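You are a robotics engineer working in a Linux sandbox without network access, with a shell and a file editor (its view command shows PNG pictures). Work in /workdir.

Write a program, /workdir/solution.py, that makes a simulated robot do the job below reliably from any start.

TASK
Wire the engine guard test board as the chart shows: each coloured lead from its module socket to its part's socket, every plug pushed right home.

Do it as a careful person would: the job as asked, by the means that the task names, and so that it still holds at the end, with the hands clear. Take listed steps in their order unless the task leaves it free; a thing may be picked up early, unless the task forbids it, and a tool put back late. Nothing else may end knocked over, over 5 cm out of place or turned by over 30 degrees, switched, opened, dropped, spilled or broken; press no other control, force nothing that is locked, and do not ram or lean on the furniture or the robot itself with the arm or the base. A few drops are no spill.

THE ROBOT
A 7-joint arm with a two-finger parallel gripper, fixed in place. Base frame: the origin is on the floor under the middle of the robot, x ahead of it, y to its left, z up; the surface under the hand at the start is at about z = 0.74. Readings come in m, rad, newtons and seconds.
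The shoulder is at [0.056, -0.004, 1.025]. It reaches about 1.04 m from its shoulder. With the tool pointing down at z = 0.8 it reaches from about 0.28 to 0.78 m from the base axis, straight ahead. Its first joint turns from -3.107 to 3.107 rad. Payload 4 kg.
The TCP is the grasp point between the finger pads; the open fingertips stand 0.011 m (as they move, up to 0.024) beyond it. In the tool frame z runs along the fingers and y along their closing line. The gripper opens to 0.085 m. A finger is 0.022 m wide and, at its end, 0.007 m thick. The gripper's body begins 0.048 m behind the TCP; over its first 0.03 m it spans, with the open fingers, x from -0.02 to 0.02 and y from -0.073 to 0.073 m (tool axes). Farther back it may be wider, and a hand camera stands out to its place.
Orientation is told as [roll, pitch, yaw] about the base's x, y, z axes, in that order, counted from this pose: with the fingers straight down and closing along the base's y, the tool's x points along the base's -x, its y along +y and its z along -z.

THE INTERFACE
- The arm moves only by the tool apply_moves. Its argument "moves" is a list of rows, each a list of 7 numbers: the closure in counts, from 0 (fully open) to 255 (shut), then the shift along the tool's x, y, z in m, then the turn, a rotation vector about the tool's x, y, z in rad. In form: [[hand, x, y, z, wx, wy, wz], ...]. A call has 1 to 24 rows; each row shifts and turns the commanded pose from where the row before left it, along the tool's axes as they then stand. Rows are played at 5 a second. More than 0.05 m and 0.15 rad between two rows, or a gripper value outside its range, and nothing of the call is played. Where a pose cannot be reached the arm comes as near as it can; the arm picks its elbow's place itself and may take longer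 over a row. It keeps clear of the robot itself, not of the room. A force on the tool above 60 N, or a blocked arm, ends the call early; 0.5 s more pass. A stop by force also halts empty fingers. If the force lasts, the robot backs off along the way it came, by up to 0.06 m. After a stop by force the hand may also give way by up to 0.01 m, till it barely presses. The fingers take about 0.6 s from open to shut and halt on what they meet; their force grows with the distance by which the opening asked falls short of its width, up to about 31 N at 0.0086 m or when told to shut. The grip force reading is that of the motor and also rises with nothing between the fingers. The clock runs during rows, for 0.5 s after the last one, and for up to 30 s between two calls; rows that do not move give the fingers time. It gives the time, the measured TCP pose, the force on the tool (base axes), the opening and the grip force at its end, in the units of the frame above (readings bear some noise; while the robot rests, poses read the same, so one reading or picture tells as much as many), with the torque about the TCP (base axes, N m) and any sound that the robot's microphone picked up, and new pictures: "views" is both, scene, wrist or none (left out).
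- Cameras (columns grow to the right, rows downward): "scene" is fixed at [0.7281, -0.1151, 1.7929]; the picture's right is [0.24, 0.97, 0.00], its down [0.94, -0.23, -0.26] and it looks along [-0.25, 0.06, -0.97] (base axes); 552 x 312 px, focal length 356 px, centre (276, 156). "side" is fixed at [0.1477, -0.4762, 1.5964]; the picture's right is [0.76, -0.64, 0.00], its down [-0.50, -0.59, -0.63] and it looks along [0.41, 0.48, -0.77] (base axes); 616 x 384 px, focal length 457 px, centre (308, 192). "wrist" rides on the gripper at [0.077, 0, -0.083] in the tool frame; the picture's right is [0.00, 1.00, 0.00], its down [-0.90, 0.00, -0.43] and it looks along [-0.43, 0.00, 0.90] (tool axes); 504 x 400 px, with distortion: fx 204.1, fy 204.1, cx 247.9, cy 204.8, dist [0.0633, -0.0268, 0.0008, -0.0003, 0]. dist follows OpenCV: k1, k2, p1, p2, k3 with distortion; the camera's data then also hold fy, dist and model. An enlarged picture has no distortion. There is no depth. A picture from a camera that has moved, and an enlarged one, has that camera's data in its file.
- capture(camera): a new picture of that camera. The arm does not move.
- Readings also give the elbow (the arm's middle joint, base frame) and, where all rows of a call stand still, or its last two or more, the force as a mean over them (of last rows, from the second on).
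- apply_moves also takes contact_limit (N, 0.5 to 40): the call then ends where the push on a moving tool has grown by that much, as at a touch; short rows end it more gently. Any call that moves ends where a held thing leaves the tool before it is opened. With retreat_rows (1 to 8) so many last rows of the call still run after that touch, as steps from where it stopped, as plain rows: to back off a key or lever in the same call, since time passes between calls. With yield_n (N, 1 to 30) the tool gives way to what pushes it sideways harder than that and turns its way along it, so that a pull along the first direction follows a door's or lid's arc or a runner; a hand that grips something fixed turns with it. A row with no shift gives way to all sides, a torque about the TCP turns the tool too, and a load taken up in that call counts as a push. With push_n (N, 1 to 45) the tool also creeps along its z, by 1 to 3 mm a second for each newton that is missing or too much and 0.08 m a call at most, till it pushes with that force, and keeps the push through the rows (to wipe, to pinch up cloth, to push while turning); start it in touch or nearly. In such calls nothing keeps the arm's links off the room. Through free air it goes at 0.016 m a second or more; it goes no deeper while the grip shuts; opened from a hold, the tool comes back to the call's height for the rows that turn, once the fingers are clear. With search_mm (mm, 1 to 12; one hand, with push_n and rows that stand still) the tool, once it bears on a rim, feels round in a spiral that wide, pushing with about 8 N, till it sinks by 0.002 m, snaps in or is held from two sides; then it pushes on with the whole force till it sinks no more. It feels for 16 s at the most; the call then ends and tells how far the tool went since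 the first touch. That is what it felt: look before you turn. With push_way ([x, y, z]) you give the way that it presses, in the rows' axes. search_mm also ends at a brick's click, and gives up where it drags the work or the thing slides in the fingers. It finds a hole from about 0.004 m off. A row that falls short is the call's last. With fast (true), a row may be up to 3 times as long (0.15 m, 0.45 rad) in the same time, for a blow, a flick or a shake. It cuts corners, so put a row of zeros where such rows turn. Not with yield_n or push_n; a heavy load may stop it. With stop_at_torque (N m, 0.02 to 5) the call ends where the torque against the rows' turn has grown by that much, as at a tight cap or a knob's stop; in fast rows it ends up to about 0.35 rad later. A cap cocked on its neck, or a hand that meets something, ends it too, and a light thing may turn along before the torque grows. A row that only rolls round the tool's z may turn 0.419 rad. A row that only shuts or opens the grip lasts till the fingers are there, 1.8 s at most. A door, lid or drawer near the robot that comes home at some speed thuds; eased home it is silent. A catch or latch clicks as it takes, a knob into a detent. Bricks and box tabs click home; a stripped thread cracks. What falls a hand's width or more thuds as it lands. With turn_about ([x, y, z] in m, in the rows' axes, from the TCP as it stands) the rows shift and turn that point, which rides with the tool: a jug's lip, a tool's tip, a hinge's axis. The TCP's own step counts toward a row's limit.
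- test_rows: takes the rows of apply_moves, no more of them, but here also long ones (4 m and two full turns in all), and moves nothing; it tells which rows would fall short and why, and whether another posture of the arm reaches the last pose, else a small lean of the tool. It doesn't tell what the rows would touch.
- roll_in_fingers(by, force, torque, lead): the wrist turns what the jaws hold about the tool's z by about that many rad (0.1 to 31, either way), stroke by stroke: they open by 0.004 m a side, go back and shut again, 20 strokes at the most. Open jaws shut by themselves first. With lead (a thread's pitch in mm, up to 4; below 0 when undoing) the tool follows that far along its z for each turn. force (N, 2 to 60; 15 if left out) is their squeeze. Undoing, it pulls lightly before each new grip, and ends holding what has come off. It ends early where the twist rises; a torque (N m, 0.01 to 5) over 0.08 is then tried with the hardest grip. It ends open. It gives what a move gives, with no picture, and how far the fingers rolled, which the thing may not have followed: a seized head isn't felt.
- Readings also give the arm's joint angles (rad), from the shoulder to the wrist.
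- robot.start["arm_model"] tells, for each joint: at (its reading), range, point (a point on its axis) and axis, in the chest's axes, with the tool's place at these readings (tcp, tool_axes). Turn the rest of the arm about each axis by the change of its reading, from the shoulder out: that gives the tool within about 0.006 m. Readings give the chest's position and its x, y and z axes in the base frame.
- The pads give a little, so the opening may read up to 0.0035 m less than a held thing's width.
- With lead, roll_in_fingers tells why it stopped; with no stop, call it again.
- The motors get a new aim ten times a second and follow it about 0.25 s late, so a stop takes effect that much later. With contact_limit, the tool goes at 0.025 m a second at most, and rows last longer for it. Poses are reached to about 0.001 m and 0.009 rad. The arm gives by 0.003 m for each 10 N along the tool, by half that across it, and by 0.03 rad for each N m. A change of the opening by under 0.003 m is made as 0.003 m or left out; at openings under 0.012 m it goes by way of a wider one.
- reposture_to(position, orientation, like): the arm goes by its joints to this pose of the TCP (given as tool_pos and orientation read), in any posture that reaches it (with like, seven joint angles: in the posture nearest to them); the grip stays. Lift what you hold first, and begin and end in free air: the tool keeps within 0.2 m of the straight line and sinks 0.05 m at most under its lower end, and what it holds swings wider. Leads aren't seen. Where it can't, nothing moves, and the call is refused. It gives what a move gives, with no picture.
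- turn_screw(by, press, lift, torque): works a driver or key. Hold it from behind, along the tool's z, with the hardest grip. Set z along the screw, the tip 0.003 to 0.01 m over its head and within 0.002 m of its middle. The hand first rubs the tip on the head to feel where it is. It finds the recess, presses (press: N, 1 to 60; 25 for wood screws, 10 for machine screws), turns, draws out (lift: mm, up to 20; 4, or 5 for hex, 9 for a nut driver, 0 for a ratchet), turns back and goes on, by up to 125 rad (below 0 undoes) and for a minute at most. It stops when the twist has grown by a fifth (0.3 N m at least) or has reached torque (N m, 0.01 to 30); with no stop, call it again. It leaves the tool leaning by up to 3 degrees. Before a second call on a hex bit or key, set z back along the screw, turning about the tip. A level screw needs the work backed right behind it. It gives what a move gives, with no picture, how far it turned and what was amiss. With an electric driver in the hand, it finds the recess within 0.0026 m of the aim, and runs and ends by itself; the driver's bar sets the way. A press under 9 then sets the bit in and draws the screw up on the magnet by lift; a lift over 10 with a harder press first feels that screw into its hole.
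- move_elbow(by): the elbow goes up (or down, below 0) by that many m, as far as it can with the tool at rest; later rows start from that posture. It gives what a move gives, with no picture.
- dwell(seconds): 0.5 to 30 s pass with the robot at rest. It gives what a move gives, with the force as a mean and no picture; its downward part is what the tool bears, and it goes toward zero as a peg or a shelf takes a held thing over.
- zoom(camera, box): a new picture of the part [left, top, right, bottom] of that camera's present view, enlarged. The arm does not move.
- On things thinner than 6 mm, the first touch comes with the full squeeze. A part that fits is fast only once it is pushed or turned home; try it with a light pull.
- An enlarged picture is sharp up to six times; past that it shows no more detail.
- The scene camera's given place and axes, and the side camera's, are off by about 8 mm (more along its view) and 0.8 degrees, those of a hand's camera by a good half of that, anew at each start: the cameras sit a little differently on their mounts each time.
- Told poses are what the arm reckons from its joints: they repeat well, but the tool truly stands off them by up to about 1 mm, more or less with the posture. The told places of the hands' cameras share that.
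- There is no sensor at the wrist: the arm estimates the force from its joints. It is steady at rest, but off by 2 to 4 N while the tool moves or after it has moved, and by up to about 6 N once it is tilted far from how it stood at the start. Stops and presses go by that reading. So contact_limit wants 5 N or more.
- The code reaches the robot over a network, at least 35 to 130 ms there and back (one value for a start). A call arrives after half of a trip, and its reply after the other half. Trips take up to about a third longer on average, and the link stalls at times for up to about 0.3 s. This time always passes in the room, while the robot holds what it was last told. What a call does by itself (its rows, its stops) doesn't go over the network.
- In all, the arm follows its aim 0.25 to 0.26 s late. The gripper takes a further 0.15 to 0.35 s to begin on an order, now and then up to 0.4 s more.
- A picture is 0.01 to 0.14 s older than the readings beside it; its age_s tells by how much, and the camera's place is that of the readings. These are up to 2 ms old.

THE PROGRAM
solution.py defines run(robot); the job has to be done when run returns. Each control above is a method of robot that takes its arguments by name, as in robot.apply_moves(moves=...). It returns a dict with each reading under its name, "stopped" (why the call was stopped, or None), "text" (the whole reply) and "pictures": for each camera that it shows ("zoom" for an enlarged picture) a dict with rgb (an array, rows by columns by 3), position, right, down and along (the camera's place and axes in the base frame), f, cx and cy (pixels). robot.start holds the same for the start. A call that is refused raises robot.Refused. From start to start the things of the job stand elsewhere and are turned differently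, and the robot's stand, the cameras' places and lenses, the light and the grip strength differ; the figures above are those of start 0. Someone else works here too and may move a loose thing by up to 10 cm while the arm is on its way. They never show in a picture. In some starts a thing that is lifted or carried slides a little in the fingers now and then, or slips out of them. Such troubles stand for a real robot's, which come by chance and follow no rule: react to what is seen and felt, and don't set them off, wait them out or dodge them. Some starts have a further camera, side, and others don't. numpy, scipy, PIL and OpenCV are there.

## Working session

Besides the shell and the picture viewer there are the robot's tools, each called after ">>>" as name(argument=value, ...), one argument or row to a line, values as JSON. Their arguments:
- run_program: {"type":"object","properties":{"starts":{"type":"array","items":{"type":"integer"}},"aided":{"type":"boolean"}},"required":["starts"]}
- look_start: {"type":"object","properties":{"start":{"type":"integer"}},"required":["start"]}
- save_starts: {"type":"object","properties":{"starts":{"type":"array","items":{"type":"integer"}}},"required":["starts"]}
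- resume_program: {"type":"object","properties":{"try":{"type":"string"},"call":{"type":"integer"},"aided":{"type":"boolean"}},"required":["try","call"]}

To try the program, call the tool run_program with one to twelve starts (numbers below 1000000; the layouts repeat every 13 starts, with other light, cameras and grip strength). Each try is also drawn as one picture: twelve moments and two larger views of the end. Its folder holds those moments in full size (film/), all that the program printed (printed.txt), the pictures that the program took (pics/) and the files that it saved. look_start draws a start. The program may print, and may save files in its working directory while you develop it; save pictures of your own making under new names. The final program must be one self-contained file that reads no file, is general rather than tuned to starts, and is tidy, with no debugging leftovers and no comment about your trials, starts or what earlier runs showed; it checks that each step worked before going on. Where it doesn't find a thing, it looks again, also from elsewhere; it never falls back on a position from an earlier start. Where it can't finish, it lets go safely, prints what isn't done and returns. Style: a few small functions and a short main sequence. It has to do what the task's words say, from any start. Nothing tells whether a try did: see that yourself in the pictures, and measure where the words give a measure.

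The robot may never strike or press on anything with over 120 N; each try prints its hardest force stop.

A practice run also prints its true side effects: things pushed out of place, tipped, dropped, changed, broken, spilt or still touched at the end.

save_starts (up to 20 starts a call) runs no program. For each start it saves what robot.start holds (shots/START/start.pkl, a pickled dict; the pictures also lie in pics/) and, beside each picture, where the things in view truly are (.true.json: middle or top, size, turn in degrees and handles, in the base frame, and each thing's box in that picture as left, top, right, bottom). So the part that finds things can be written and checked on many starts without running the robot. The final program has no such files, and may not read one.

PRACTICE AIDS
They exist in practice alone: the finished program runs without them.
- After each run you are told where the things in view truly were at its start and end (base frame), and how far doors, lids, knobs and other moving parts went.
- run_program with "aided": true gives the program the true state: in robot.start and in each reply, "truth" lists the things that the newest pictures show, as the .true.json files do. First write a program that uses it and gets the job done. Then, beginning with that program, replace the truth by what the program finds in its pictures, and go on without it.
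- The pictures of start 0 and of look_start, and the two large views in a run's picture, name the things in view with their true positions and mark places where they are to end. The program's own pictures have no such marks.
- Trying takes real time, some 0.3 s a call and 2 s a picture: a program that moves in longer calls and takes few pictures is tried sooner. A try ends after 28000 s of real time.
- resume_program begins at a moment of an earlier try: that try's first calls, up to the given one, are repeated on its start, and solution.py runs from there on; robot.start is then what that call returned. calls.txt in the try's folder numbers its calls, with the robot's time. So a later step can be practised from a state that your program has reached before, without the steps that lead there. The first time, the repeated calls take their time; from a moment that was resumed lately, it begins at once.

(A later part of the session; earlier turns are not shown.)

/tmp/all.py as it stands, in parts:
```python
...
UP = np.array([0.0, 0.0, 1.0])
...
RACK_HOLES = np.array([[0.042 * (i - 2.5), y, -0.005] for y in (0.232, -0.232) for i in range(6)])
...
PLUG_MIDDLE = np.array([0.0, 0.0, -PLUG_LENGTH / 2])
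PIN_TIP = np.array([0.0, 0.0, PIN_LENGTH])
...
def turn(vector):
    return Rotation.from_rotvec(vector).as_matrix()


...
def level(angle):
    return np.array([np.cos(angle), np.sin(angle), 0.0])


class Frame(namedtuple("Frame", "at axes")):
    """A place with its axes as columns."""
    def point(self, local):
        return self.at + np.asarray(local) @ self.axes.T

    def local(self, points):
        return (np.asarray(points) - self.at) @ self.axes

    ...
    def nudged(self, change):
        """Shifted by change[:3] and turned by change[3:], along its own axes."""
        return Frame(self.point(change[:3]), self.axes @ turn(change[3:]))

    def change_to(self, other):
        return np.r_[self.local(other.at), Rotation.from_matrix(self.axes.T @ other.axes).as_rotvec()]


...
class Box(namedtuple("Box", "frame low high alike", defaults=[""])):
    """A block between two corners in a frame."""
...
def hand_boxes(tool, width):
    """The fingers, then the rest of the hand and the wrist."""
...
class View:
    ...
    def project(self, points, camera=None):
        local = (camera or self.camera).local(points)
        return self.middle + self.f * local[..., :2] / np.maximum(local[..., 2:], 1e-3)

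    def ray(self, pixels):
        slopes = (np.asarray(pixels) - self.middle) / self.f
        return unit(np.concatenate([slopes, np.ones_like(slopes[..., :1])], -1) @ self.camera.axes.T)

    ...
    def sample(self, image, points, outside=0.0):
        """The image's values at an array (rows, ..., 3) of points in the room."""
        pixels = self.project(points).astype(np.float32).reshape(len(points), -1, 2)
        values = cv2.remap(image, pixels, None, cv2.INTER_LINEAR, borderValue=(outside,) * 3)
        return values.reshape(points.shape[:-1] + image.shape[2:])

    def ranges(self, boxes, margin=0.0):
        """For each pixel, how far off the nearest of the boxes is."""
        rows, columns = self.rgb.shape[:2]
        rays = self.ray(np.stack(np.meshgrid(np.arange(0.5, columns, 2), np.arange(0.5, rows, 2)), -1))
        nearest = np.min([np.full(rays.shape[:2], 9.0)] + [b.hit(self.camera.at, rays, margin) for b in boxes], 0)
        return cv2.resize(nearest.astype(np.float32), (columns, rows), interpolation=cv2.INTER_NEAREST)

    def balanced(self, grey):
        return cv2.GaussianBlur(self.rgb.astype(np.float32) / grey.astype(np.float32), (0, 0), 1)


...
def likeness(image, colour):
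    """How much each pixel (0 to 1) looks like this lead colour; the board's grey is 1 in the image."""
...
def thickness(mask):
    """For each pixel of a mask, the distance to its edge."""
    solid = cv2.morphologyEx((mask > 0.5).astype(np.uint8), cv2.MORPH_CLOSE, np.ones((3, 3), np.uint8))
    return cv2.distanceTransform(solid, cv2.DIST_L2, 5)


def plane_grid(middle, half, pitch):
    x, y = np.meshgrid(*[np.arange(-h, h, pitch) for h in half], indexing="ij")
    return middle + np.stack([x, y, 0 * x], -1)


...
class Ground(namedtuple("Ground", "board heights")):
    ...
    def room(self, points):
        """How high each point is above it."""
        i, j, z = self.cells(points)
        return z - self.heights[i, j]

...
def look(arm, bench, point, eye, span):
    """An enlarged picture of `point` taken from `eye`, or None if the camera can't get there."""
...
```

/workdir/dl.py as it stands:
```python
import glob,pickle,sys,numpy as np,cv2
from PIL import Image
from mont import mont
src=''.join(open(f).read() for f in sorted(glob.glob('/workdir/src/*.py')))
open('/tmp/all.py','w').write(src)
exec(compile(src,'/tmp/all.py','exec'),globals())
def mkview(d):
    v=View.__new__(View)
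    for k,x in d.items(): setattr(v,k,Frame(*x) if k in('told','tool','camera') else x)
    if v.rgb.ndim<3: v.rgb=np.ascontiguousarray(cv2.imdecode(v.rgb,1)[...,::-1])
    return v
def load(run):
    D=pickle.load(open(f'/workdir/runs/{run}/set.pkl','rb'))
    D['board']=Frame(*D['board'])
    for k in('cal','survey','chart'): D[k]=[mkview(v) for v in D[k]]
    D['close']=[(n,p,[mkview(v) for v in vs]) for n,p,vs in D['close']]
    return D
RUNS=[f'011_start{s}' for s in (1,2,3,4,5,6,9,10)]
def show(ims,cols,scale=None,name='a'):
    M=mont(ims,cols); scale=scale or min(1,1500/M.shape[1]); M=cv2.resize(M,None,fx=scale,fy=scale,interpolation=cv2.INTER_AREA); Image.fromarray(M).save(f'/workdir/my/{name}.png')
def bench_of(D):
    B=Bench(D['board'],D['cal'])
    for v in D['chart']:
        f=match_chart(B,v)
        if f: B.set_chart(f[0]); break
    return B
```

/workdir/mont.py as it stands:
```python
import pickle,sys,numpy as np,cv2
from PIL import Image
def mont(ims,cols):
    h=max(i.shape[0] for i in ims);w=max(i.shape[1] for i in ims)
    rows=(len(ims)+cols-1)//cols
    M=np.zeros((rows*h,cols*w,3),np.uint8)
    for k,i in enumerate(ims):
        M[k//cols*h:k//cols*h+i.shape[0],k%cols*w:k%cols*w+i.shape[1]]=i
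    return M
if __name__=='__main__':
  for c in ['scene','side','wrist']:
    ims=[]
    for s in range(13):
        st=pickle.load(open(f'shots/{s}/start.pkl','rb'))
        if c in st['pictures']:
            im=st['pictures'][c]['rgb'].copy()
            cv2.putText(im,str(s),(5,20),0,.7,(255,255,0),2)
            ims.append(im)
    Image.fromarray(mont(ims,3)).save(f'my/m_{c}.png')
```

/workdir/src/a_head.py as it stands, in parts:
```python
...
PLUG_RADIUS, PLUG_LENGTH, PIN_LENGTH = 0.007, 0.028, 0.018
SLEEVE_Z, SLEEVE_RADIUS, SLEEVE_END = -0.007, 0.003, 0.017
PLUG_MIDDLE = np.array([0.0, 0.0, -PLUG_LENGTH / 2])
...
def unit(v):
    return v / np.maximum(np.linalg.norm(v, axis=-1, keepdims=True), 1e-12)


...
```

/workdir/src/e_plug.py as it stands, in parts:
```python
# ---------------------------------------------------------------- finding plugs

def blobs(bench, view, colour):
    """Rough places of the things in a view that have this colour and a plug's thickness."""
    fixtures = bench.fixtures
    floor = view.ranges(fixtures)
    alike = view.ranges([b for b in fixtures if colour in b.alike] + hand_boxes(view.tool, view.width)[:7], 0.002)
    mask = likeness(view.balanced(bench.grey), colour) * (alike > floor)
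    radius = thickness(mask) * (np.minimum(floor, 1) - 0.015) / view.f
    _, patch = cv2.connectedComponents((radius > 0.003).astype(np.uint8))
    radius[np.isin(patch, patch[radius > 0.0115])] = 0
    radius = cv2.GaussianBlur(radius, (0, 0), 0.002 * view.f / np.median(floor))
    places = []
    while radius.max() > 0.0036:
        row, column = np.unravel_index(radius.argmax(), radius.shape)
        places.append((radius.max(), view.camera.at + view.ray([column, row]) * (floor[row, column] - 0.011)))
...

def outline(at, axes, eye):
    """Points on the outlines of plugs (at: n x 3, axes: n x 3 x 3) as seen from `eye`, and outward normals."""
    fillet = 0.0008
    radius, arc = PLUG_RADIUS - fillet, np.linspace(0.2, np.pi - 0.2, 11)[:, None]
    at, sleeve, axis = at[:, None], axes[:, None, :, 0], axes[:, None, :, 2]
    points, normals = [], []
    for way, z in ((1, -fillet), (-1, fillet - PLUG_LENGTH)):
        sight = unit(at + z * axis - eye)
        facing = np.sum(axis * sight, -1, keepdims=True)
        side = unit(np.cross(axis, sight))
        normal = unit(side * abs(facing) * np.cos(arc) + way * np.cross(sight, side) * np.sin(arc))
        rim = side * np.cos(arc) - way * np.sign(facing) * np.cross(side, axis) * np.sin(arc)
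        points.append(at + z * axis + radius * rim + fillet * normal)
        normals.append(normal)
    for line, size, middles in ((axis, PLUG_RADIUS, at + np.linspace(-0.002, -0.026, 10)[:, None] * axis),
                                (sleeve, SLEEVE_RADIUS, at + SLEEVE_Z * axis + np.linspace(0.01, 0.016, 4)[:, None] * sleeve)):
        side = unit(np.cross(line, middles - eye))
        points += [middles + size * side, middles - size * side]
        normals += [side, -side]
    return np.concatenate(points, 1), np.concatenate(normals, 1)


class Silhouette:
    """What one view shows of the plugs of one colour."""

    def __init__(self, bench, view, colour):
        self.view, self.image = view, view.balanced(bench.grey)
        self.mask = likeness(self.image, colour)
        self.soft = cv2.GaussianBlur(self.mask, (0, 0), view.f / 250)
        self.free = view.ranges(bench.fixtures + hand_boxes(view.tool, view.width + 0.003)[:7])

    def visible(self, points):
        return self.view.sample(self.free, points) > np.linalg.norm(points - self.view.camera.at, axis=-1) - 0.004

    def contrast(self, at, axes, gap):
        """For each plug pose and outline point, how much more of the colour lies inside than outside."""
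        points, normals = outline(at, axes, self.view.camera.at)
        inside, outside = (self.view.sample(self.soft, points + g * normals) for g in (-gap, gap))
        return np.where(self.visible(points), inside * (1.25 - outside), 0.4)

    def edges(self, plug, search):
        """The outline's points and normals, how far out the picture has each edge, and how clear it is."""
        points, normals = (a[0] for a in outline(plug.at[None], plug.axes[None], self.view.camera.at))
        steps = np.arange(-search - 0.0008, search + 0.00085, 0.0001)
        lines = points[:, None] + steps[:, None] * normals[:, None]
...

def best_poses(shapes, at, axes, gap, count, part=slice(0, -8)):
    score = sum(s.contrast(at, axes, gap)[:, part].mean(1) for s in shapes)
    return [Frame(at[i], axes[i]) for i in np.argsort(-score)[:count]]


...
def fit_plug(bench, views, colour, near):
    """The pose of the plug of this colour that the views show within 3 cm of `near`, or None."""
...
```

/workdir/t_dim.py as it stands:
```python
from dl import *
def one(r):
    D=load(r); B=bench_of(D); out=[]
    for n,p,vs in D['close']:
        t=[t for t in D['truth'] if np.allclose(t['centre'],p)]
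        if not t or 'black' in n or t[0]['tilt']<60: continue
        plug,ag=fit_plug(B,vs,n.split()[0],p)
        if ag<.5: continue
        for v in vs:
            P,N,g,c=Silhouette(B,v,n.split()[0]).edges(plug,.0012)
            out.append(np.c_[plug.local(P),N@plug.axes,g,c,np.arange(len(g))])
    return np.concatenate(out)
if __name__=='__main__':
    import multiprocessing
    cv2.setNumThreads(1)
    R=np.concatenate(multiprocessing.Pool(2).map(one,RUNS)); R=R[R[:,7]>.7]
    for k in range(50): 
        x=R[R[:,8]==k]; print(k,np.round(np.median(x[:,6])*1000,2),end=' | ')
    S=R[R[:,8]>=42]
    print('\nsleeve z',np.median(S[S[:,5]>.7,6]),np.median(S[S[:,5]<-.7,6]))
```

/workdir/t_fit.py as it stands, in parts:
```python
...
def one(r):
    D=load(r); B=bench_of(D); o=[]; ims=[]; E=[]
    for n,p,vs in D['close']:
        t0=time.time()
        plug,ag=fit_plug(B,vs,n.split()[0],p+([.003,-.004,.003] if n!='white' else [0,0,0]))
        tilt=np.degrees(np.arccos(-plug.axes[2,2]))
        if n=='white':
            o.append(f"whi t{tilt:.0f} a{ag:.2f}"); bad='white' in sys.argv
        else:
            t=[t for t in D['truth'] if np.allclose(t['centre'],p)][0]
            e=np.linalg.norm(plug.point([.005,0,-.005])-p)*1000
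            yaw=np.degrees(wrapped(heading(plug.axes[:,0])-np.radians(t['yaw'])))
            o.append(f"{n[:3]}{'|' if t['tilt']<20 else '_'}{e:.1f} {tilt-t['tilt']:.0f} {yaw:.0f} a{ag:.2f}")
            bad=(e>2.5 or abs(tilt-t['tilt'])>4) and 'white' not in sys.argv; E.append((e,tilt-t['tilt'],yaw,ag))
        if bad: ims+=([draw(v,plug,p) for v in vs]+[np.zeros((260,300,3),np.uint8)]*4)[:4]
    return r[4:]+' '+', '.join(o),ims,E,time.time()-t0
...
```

```bash
cd /workdir; export OMP_NUM_THREADS=1 OPENBLAS_NUM_THREADS=1; python - <<'E'
s=open('src/e_plug.py').read()
a=s.index("def outline("); b=s.index("class Silhouette")
s=s[:a]+'''def outline(at, axes, eye):
    """Points on the outlines of plugs (at: n x 3, axes: n x 3 x 3) as seen from `eye`, and outward normals.
    The last eight are on the sleeve."""
    fillet, taper = 0.0008, 0.016
    arc, heights = np.linspace(0.2, np.pi - 0.2, 11)[:, None], np.linspace(-0.002, -0.026, 10)[:, None]
    at, sleeve, axis = at[:, None], axes[:, None, :, 0], axes[:, None, :, 2]
    points, normals = [], []
    for way, z in ((1, -fillet), (-1, fillet - PLUG_LENGTH)):
        sight = unit(at + z * axis - eye)
        facing = np.sum(axis * sight, -1, keepdims=True)
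        side = unit(np.cross(axis, sight))
        normal = unit(side * abs(facing) * np.cos(arc) + way * np.cross(sight, side) * np.sin(arc))
        rim = side * np.cos(arc) - way * np.sign(facing) * np.cross(side, axis) * np.sin(arc)
        points.append(at + z * axis + (PLUG_RADIUS + taper * z - fillet) * rim + fillet * normal)
        normals.append(normal)
    for line, size, middles in ((axis, PLUG_RADIUS + taper * heights, at + heights * axis),
                                (sleeve, SLEEVE_RADIUS, at + SLEEVE_Z * axis + np.linspace(0.01, 0.016, 4)[:, None] * sleeve)):
        side = unit(np.cross(line, middles - eye))
        points += [middles + size * side, middles - size * side]
        normals += [side, -side]
    return np.concatenate(points, 1), np.concatenate(normals, 1)


'''+s[b:]
open('src/e_plug.py','w').write(s)
E
sed -i 's/SLEEVE_END = -0.007,/SLEEVE_END = -0.008,/' src/a_head.py
python t_dim.py; python t_fit.py
```

```text
0 -0.47 | 1 -0.34 | 2 -0.22 | 3 -0.13 | 4 -0.2 | 5 -0.23 | 6 -0.19 | 7 -0.15 | 8 -0.21 | 9 -0.35 | 10 -0.45 | 11 -0.2 | 12 -0.2 | 13 -0.17 | 14 -0.16 | 15 -0.16 | 16 -0.15 | 17 -0.16 | 18 -0.19 | 19 -0.21 | 20 -0.22 | 21 -0.19 | 22 -0.23 | 23 -0.18 | 24 -0.12 | 25 -0.1 | 26 -0.04 | 27 -0.01 | 28 0.0 | 29 0.02 | 30 0.03 | 31 0.05 | 32 -0.23 | 33 -0.14 | 34 -0.25 | 35 -0.14 | 36 -0.0 | 37 0.01 | 38 0.0 | 39 0.02 | 40 0.07 | 41 0.07 | 42 -0.09 | 43 -0.09 | 44 -0.11 | 45 -0.13 | 46 -0.11 | 47 -0.13 | 48 -0.12 | 49 -0.13 | 
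sleeve z -0.00010380385581353605 -0.0001240747922778448
start1 yel|0.8 1 -1 a0.65, red|0.6 0 -1 a0.89, whi t25 a0.39, whi t20 a0.37, red_0.7 -1 0 a0.70, yel_0.4 -0 -1 a0.91, gre_0.6 -1 0 a0.81, gre_0.4 1 1 a0.84, bla_0.7 -1 -0 a0.43, bla_0.6 -0 -0 a0.51, blu|0.8 1 0 a0.53, blu_1.3 -0 -0 a0.84
start2 yel_0.2 0 0 a0.93, whi t91 a0.73, whi t91 a0.82, red|0.3 0 -0 a0.87, red|0.3 0 -0 a0.89, yel_0.8 0 -0 a0.91, blu_0.6 -1 0 a0.80, gre_0.8 0 0 a0.88, bla_0.5 -1 0 a0.56, gre|0.6 1 0 a0.67, bla|53.5 88 -165 a0.57, blu|0.6 0 1 a0.61
start3 whi t88 a0.77, yel_0.8 -0 -1 a0.90, yel|0.6 -1 -0 a0.71, red|0.3 -0 -1 a0.68, whi t2 a0.55, red_1.0 -2 -0 a0.74, blu_1.3 1 -0 a0.90, blu_0.9 -1 -0 a0.68, bla_0.7 -2 -0 a0.52, bla_32.4 -6 -162 a0.54, gre|0.7 0 0 a0.86, gre_0.8 -0 -1 a0.83
start4 whi t89 a0.65, whi t89 a0.59, yel|0.8 1 -0 a0.78, yel|0.7 1 -1 a0.71, red|0.8 0 0 a0.90, red|0.8 0 -1 a0.89, bla_0.8 -2 0 a0.54, gre|0.4 0 -0 a0.74, gre|0.3 1 0 a0.69, bla|28.8 138 -12 a0.21, blu|1.4 0 1 a0.62, blu_1.5 -1 -0 a0.87
start5 whi t96 a0.50, yel_0.9 2 1 a0.84, red|0.9 0 -0 a0.82, red|0.8 0 1 a0.80, whi t2 a0.60, yel_1.2 -2 0 a0.58, blu_1.4 -0 -0 a0.74, gre_1.6 0 0 a0.82, gre|0.9 2 -1 a0.59, bla|10.0 28 -1 a0.33, bla|12.2 34 14 a0.30, blu_1.0 1 -0 a0.75
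start6 whi t89 a0.65, whi t89 a0.73, yel_1.1 -2 0 a0.77, red|1.5 1 -2 a0.59, red_0.7 -3 1 a0.56, yel_0.3 -2 0 a0.64, gre_0.3 0 -0 a0.90, gre_0.3 -0 -0 a0.88, bla|10.0 39 43 a0.28, bla|14.1 39 2 a0.35, blu|1.2 3 -1 a0.50, blu|1.0 3 0 a0.45
start9 whi t89 a0.74, whi t88 a0.68, red|0.2 0 -0 a0.86, red|0.2 0 -1 a0.88, yel_0.6 -0 0 a0.82, yel_0.7 0 1 a0.89, gre_0.7 -0 0 a0.73, gre_0.6 -0 -0 a0.74, blu_0.4 2 1 a0.72, bla_0.4 0 -1 a0.52, bla|14.5 40 1 a0.31, blu_1.0 -1 0 a0.92
start10 whi t89 a0.55, whi t90 a0.61, yel_1.9 -0 -0 a0.78, yel|2.4 2 0 a0.59, red|1.3 0 0 a0.69, red|1.7 0 0 a0.82, bla_1.9 -9 2 a0.45, gre_1.5 1 0 a0.66, gre|2.0 2 2 a0.56, bla|14.9 39 4 a0.33, blu|1.5 1 1 a0.58, blu_1.8 2 0 a0.81
median [0.82 0.74 0.44 0.73] 90% [ 9.99 11.3   1.87  0.89] t 0.5896718502044678
10
```

```bash
cd /workdir; export OMP_NUM_THREADS=1 OPENBLAS_NUM_THREADS=1; sed -i 's/fillet, taper = 0.0008, 0.016/fillet, taper = 0.0011, 0.013/' src/e_plug.py; cat > t_blk.py <<'E'
from dl import *
ims=[]
for r in [RUNS[int(a)] for a in sys.argv[2:]]:
  D=load(r); B=bench_of(D)
  for n,p,vs in D['close']:
    if sys.argv[1] not in n: continue
    plug,ag=fit_plug(B,vs,n.split()[0],p)
    row=[]
    for v in vs:
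        q=np.clip(v.project(p).astype(int)-[130,130],0,[v.rgb.shape[1]-260,v.rgb.shape[0]-260])
        im=(np.clip(v.balanced(B.grey),0,1)**.6*255).astype(np.uint8)[q[1]:q[1]+260,q[0]:q[0]+260].copy()
        P=outline(plug.at[None],plug.axes[None],v.camera.at)[0][0]
        for w in v.project(np.r_[P,plug.point([PIN_TIP])])-q: cv2.circle(im,(int(round(w[0]*4)),int(round(w[1]*4))),4,(255,0,255),-1,cv2.LINE_AA,2)
        m=(Silhouette(B,v,n.split()[0]).mask*255).astype(np.uint8)[q[1]:q[1]+260,q[0]:q[0]+260]
        row+=[im,np.dstack([m]*3)]
    ims+=(row+[np.zeros((260,260,3),np.uint8)]*8)[:8]
show(ims,8)
E
python t_blk.py black 1 3 4 5
```

```text
(no output)
```

View /workdir/my/a.png

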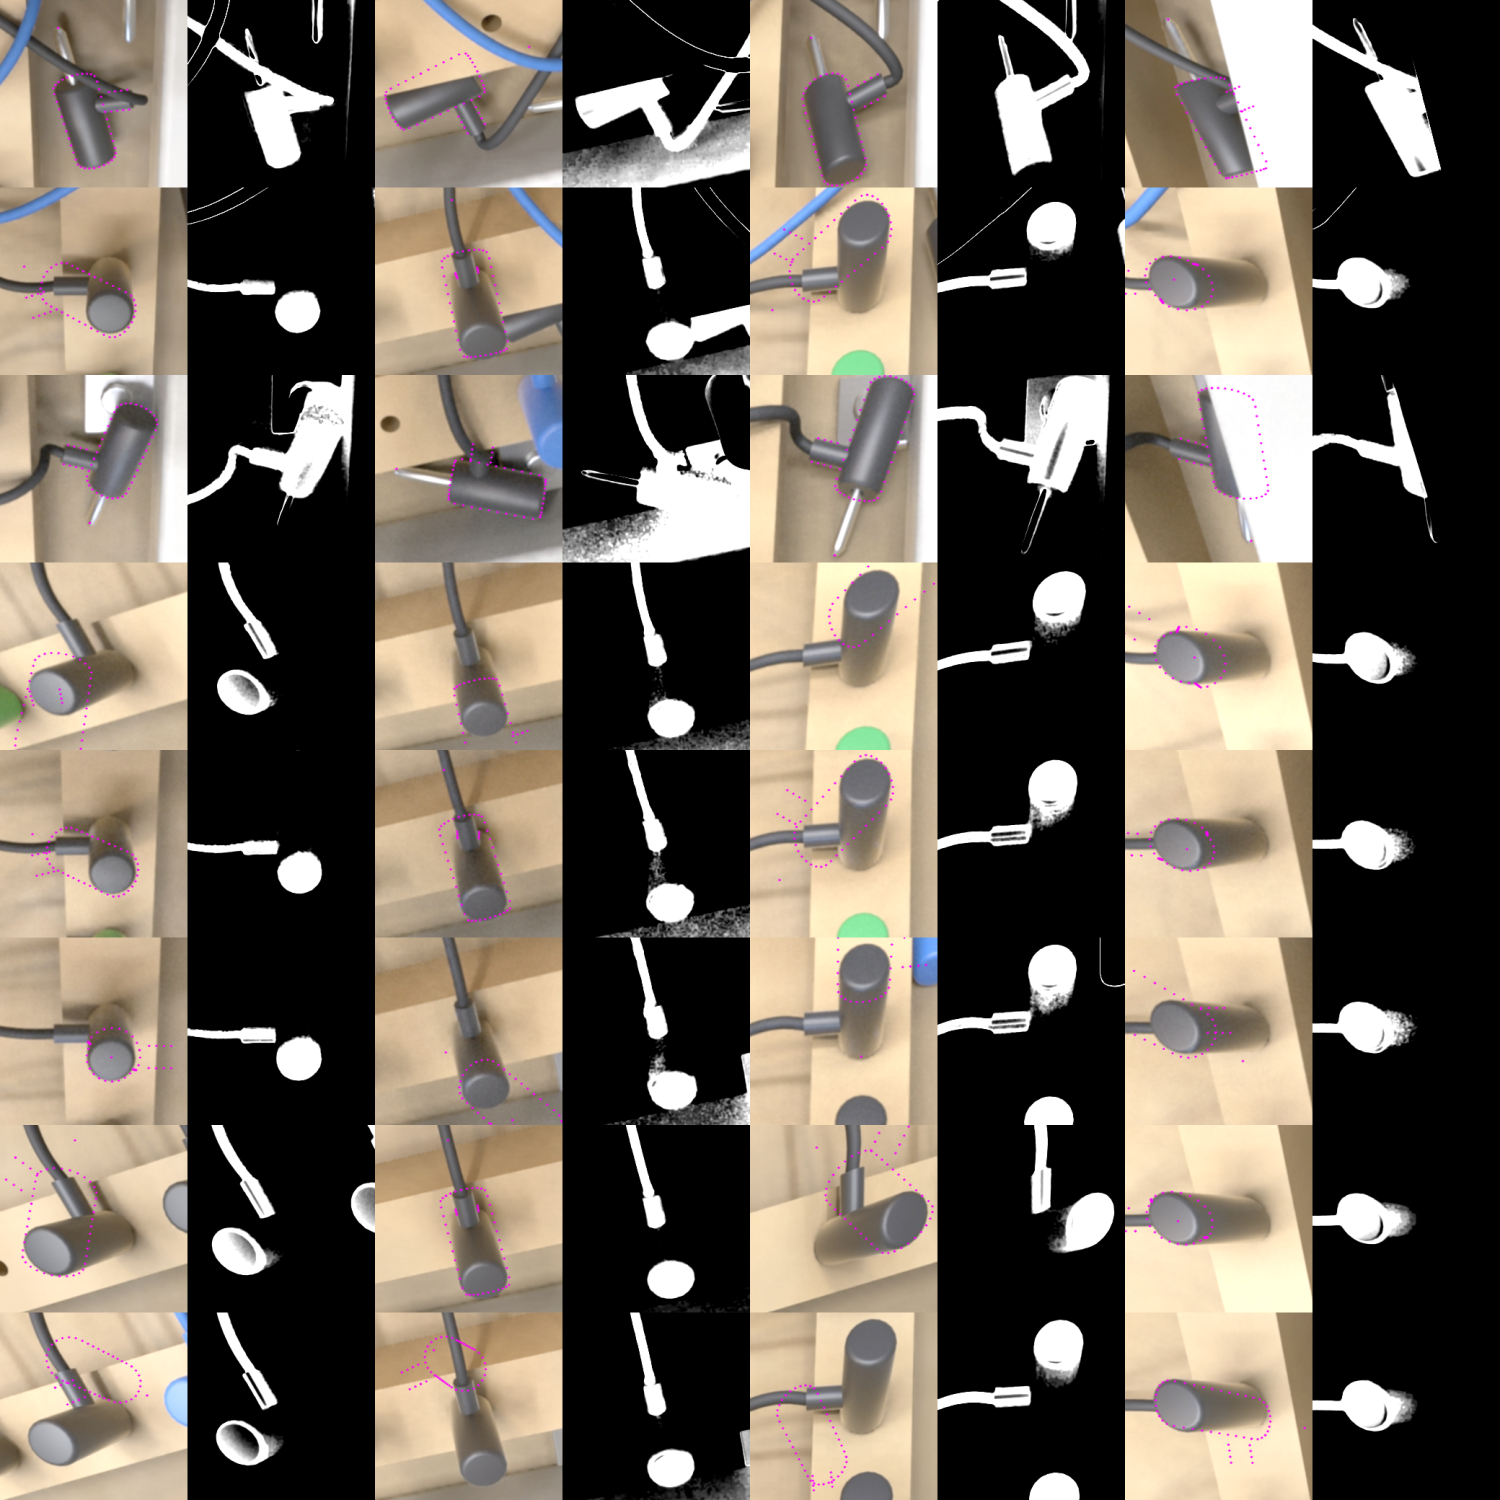

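```bash
cd /workdir; export OMP_NUM_THREADS=1 OPENBLAS_NUM_THREADS=1; python - <<'E'
s=open('src/e_plug.py').read()
a=s.index("def outline("); b=s.index("class Silhouette")
outline=s[a:b]
a=s.index("    def visible("); b=s.index("def best_poses")
methods=s[a:b]
new='''# ---------------------------------------------------------------- finding plugs

Sighting = namedtuple("Sighting", "plug standing views")


def plug_box(plug):
    return Box(plug, (-0.008, -0.008, -PLUG_LENGTH - 0.001), (0.008, 0.008, 0.001))


def upright(hole, sleeve=0.0):
    """The frame of a plug that is home in a hole."""
    return Frame(hole, turn(UP * sleeve) @ turn([np.pi, 0.0, 0.0]))


'''+outline+'''class Silhouette:
    """What one view shows of the plugs of one colour, but for the `known` ones."""

    def __init__(self, bench, view, colour, known=()):
        self.view, self.image = view, view.balanced(bench.grey)
        self.free = view.ranges(bench.fixtures + hand_boxes(view.tool, view.width + 0.003)[:7])
        self.mask = likeness(self.image, colour) * (view.ranges(map(plug_box, known)) > self.free - 0.001)
        self.soft = cv2.GaussianBlur(self.mask, (0, 0), view.f / 250)

    def top_at(self, hole, out=0.0):
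        """How much the place of a standing plug's top face looks like it."""
        face = plane_grid(hole + (PLUG_LENGTH + out) * UP, (0.0045, 0.0045), 0.001)
        return self.view.sample(self.mask, face).mean()

'''+methods+'''def blobs(bench, view, colour, known=()):
    """Rough places of the things in a view that have this colour and a plug's thickness, the thickest first."""
    floor = view.ranges(bench.fixtures)
    alike = [b for b in bench.fixtures if colour in b.alike] + hand_boxes(view.tool, view.width)[:7]
    mask = likeness(view.balanced(bench.grey), colour) * (view.ranges(alike + [*map(plug_box, known)], 0.003) > floor)
    radius = thickness(mask) * (np.minimum(floor, 1) - 0.015) / view.f
    _, patch = cv2.connectedComponents((radius > 0.003).astype(np.uint8))
    radius[np.isin(patch, patch[radius > 0.0115])] = 0
    radius = cv2.GaussianBlur(radius, (0, 0), 0.002 * view.f / np.median(floor))
    places = []
    while radius.max() > 0.0036:
        row, column = np.unravel_index(radius.argmax(), radius.shape)
        places.append(view.camera.at + view.ray([column, row]) * (floor[row, column] - 0.011))
        cv2.circle(radius, (int(column), int(row)), int(0.022 * view.f / floor[row, column]), 0, -1)
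    return places


def best_poses(shapes, at, axes, gap, count, part=slice(0, -8)):
    score = sum(s.contrast(at, axes, gap)[:, part].mean(1) for s in shapes)
    return [Frame(at[i], axes[i]) for i in np.argsort(-score)[:count]]


def scatter(plug, shift, swing, count, rng):
    """Poses round a plug's, turned about its middle; the first is its own."""
    noise = rng.normal(size=(count, 6)) * (np.arange(count) > 0)[:, None]
    axes = plug.axes @ turn(swing * noise[:, 3:] * [1, 1, 0])
    return plug.point(PLUG_MIDDLE) + shift * noise[:, :3] - axes @ PLUG_MIDDLE, axes


def with_sleeve(shapes, plug, flips=(0, np.pi)):
    """The same body, with its pin and sleeve on the sides where the pictures show the sleeve."""
    axes = np.array([plug.axes @ turn([flip, 0, 0]) @ turn(UP * angle)
                     for flip in flips for angle in np.arange(0, 2 * np.pi, 0.13)])
    return best_poses(shapes, plug.point(PLUG_MIDDLE) - axes @ PLUG_MIDDLE, axes, 0.0013, 1, slice(-8, None))[0]


def snap(shapes, plug, stiffness=np.zeros((6, 6))):
    """Moves a plug's outline onto the pictures' edges, against a stiffness that holds it where it is.
    Gives the pose and the share of the edges in sight that agree."""
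    start, damping = plug, np.diag([0.1] * 3 + [2e-5] * 3 + [3])
    stiffness = np.pad(stiffness, (0, 1))
    for search in (0.002, 0.002, 0.0014, 0.001, 0.001, 0.0007):
        points, normals, gaps, clear = map(np.concatenate, zip(*(s.edges(plug, search) for s in shapes)))
        normals = normals @ plug.axes
        slopes = np.c_[normals, np.cross(plug.local(points), normals), np.ones(len(gaps))]
        change, pull = np.zeros(7), stiffness @ np.r_[plug.change_to(start), 0.0]
        for _ in range(5):
            weighted = slopes.T * clear / (1 + (4 * (gaps - slopes @ change) / search) ** 2)
            change = np.linalg.solve(weighted @ slopes + damping + stiffness, weighted @ gaps + pull)
        plug = plug.nudged(change[:6])
    return plug, np.sum((abs(gaps - slopes @ change) < 0.0004) * clear) / max(len(gaps), 25 * len(shapes))


def standing_plug(shapes, hole):
    """The plug that the views show standing in this hole, or None."""
    outs = np.arange(-0.002, 0.017, 0.0005)
    scores = np.array([[s.top_at(hole, out) for s in shapes] for out in outs])
    if scores.mean(1).max() < 0.55 or scores.min(1).max() < 0.25:
        return None
    at, axes = hole + outs[:, None] * UP, np.tile(upright(hole).axes, (len(outs), 1, 1))
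    plug = with_sleeve(shapes, best_poses(shapes, at, axes, 0.0012, 1, slice(11, 22))[0], [0])
    return snap(shapes, plug, np.diag([20, 20, 0, 1, 1, 0]))[0]


def lying_plug(bench, shapes, near):
    """The plug that the views show near this place, or None."""
    rng = np.random.default_rng(0)
    grid = near + np.mgrid[-10:11, -10:11, -10:21].transpose(1, 2, 3, 0) * 0.002
    depth = [np.where(s.visible(grid), s.view.sample(thickness(s.mask), grid) / s.view.f
                      * np.linalg.norm(grid - s.view.camera.at, axis=-1), 0.003) for s in shapes]
    core = np.mean(np.minimum(depth, PLUG_RADIUS), 0) - 0.04 * np.linalg.norm((grid - near)[..., :2], axis=-1)
    core[bench.bare.room(grid) < 0.004] = -1
    middles = grid.reshape(-1, 3)[rng.choice(np.argsort(-core.ravel())[:80], 3000)]
    axes = Rotation.random(3000, random_state=0).as_matrix()
    guesses = best_poses(shapes, middles - axes @ PLUG_MIDDLE, axes, 0.002, 5)
    for shift, swing in ((0.003, 0.2), (0.002, 0.12), (0.001, 0.08), (0.0006, 0.04)):
        guesses = [best_poses(shapes, *scatter(g, shift, swing, 100, rng), 0.0015, 1)[0] for g in guesses]
    plug, agreeing = max((snap(shapes, with_sleeve(shapes, g)) for g in guesses), key=lambda fit: fit[1])
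    return plug, agreeing


def close_views(arm, bench, point):
    """Enlarged pictures of a place from four sides, each as slanting as the things round it allow."""
    views = []
    for side in (0, 1, 2, 3):
        for slant in (0.65, 0.4, 0.15):
            way = bench.board.axes @ (UP + np.tan(slant) * level(side * np.pi / 2))
            eye = point + way * max(bench.table_z + 0.2 - point[2], 0.16)
            hidden = bench.bare.room(point + np.arange(0.002, 0.1, 0.002)[:, None] * way).min() < 0.004
            view = None if hidden and slant > 0.2 else look(arm, bench, point, eye, 0.11)
            if view:
                views.append(view)
                break
    return views


'''
open('src/e_plug.py','w').write(new)
s=open('t_fit.py').read()
s=s.replace("        plug,ag=fit_plug(B,vs,n.split()[0],p+([.003,-.004,.003] if n!='white' else [0,0,0]))\n","""        near=p+([.003,-.004,.003] if n!='white' else [0,0,0]); shapes=[Silhouette(B,v,n.split()[0]) for v in vs]
        hole=min(B.board.point(RACK_HOLES),key=lambda h:np.linalg.norm(h-near))
        plug=standing_plug(shapes,hole) if np.linalg.norm((hole-near)[:2])<.025 else None; ag=9
        if plug is None: plug,ag=lying_plug(B,shapes,near)
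""")
open('t_fit.py','w').write(s)
E
python t_fit.py 0 white
```

```text
start1 yel|0.7 0 0 a9.00, red|0.5 0 0 a9.00, whi t0 a9.00, whi t0 a9.00, red_0.7 -0 0 a0.73, yel_0.4 -0 -1 a0.93, gre_0.6 -1 0 a0.81, gre_0.4 1 1 a0.88, bla_0.7 -1 -0 a0.43, bla_0.6 -1 -0 a0.55, blu|0.7 0 -1 a9.00, blu_1.2 -2 -0 a0.88
start2 yel_0.3 -0 0 a0.92, whi t91 a0.76, whi t90 a0.83, red|0.4 0 -0 a9.00, red|0.4 0 0 a9.00, yel_0.8 0 -0 a0.93, blu_0.6 -1 0 a0.79, gre_0.8 0 -0 a0.90, bla_0.5 -1 -0 a0.56, gre|0.4 0 -0 a9.00, bla|0.5 0 -0 a9.00, blu|0.6 0 0 a9.00
start3 whi t89 a0.81, yel_0.8 0 -0 a0.91, yel|0.1 -4 0 a9.00, red|0.5 -3 -1 a9.00, whi t0 a9.00, red_1.0 -2 -0 a0.76, blu_0.8 2 -0 a0.95, blu_0.9 -0 -0 a0.70, bla_0.7 -2 -0 a0.52, bla_32.4 -6 -162 a0.55, gre|0.8 0 0 a0.87, gre_0.8 0 -1 a0.86
start4 whi t89 a0.66, whi t89 a0.59, yel|0.8 0 -0 a9.00, yel|0.7 0 -0 a9.00, red|0.8 0 0 a9.00, red|0.9 0 -0 a9.00, bla_0.7 -2 0 a0.55, gre|0.5 0 -0 a9.00, gre|0.5 0 0 a9.00, bla|0.5 0 -1 a9.00, blu|1.5 -2 0 a9.00, blu_1.5 -1 -0 a0.89
start5 whi t92 a0.62, yel_0.9 1 1 a0.91, red|0.8 0 -0 a9.00, red|0.8 0 0 a9.00, whi t0 a9.00, yel_1.1 -1 -0 a0.62, blu_1.4 -1 -1 a0.74, gre_1.6 0 0 a0.84, gre|1.0 0 1 a9.00, bla|0.9 0 1 a9.00, bla|0.9 0 1 a9.00, blu_1.0 -0 -1 a0.82
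start6 whi t89 a0.62, whi t89 a0.74, yel_1.1 -1 0 a0.77, red|0.4 0 1 a9.00, red_0.7 -2 1 a0.57, yel_0.3 -2 0 a0.67, gre_0.3 0 -0 a0.94, gre_0.3 -0 -0 a0.88, bla|0.4 0 1 a9.00, bla|0.9 0 0 a9.00, blu|1.0 0 -0 a9.00, blu|1.0 0 0 a9.00
start9 whi t89 a0.75, whi t89 a0.69, red|0.3 0 1 a9.00, red|0.4 0 1 a9.00, yel_0.7 0 0 a0.82, yel_0.7 0 0 a0.90, gre_0.7 0 0 a0.77, gre_0.6 0 -0 a0.74, blu_0.4 1 1 a0.72, bla_0.4 0 -1 a0.54, bla|0.5 0 0 a9.00, blu_1.0 -1 0 a0.93
start10 whi t90 a0.59, whi t89 a0.64, yel_1.9 -0 -0 a0.79, yel|1.4 0 1 a9.00, red|1.3 0 2 a9.00, red|1.4 0 1 a9.00, bla_1.6 -2 -0 a0.49, gre_1.6 1 0 a0.67, gre|2.0 0 -0 a9.00, bla|2.0 0 -1 a9.00, blu|1.9 -1 -2 a9.00, blu_1.9 0 0 a0.87
median [0.75 0.14 0.33 0.93] 90% [1.56 1.8  0.98 9.  ] t 0.652956485748291
16
```

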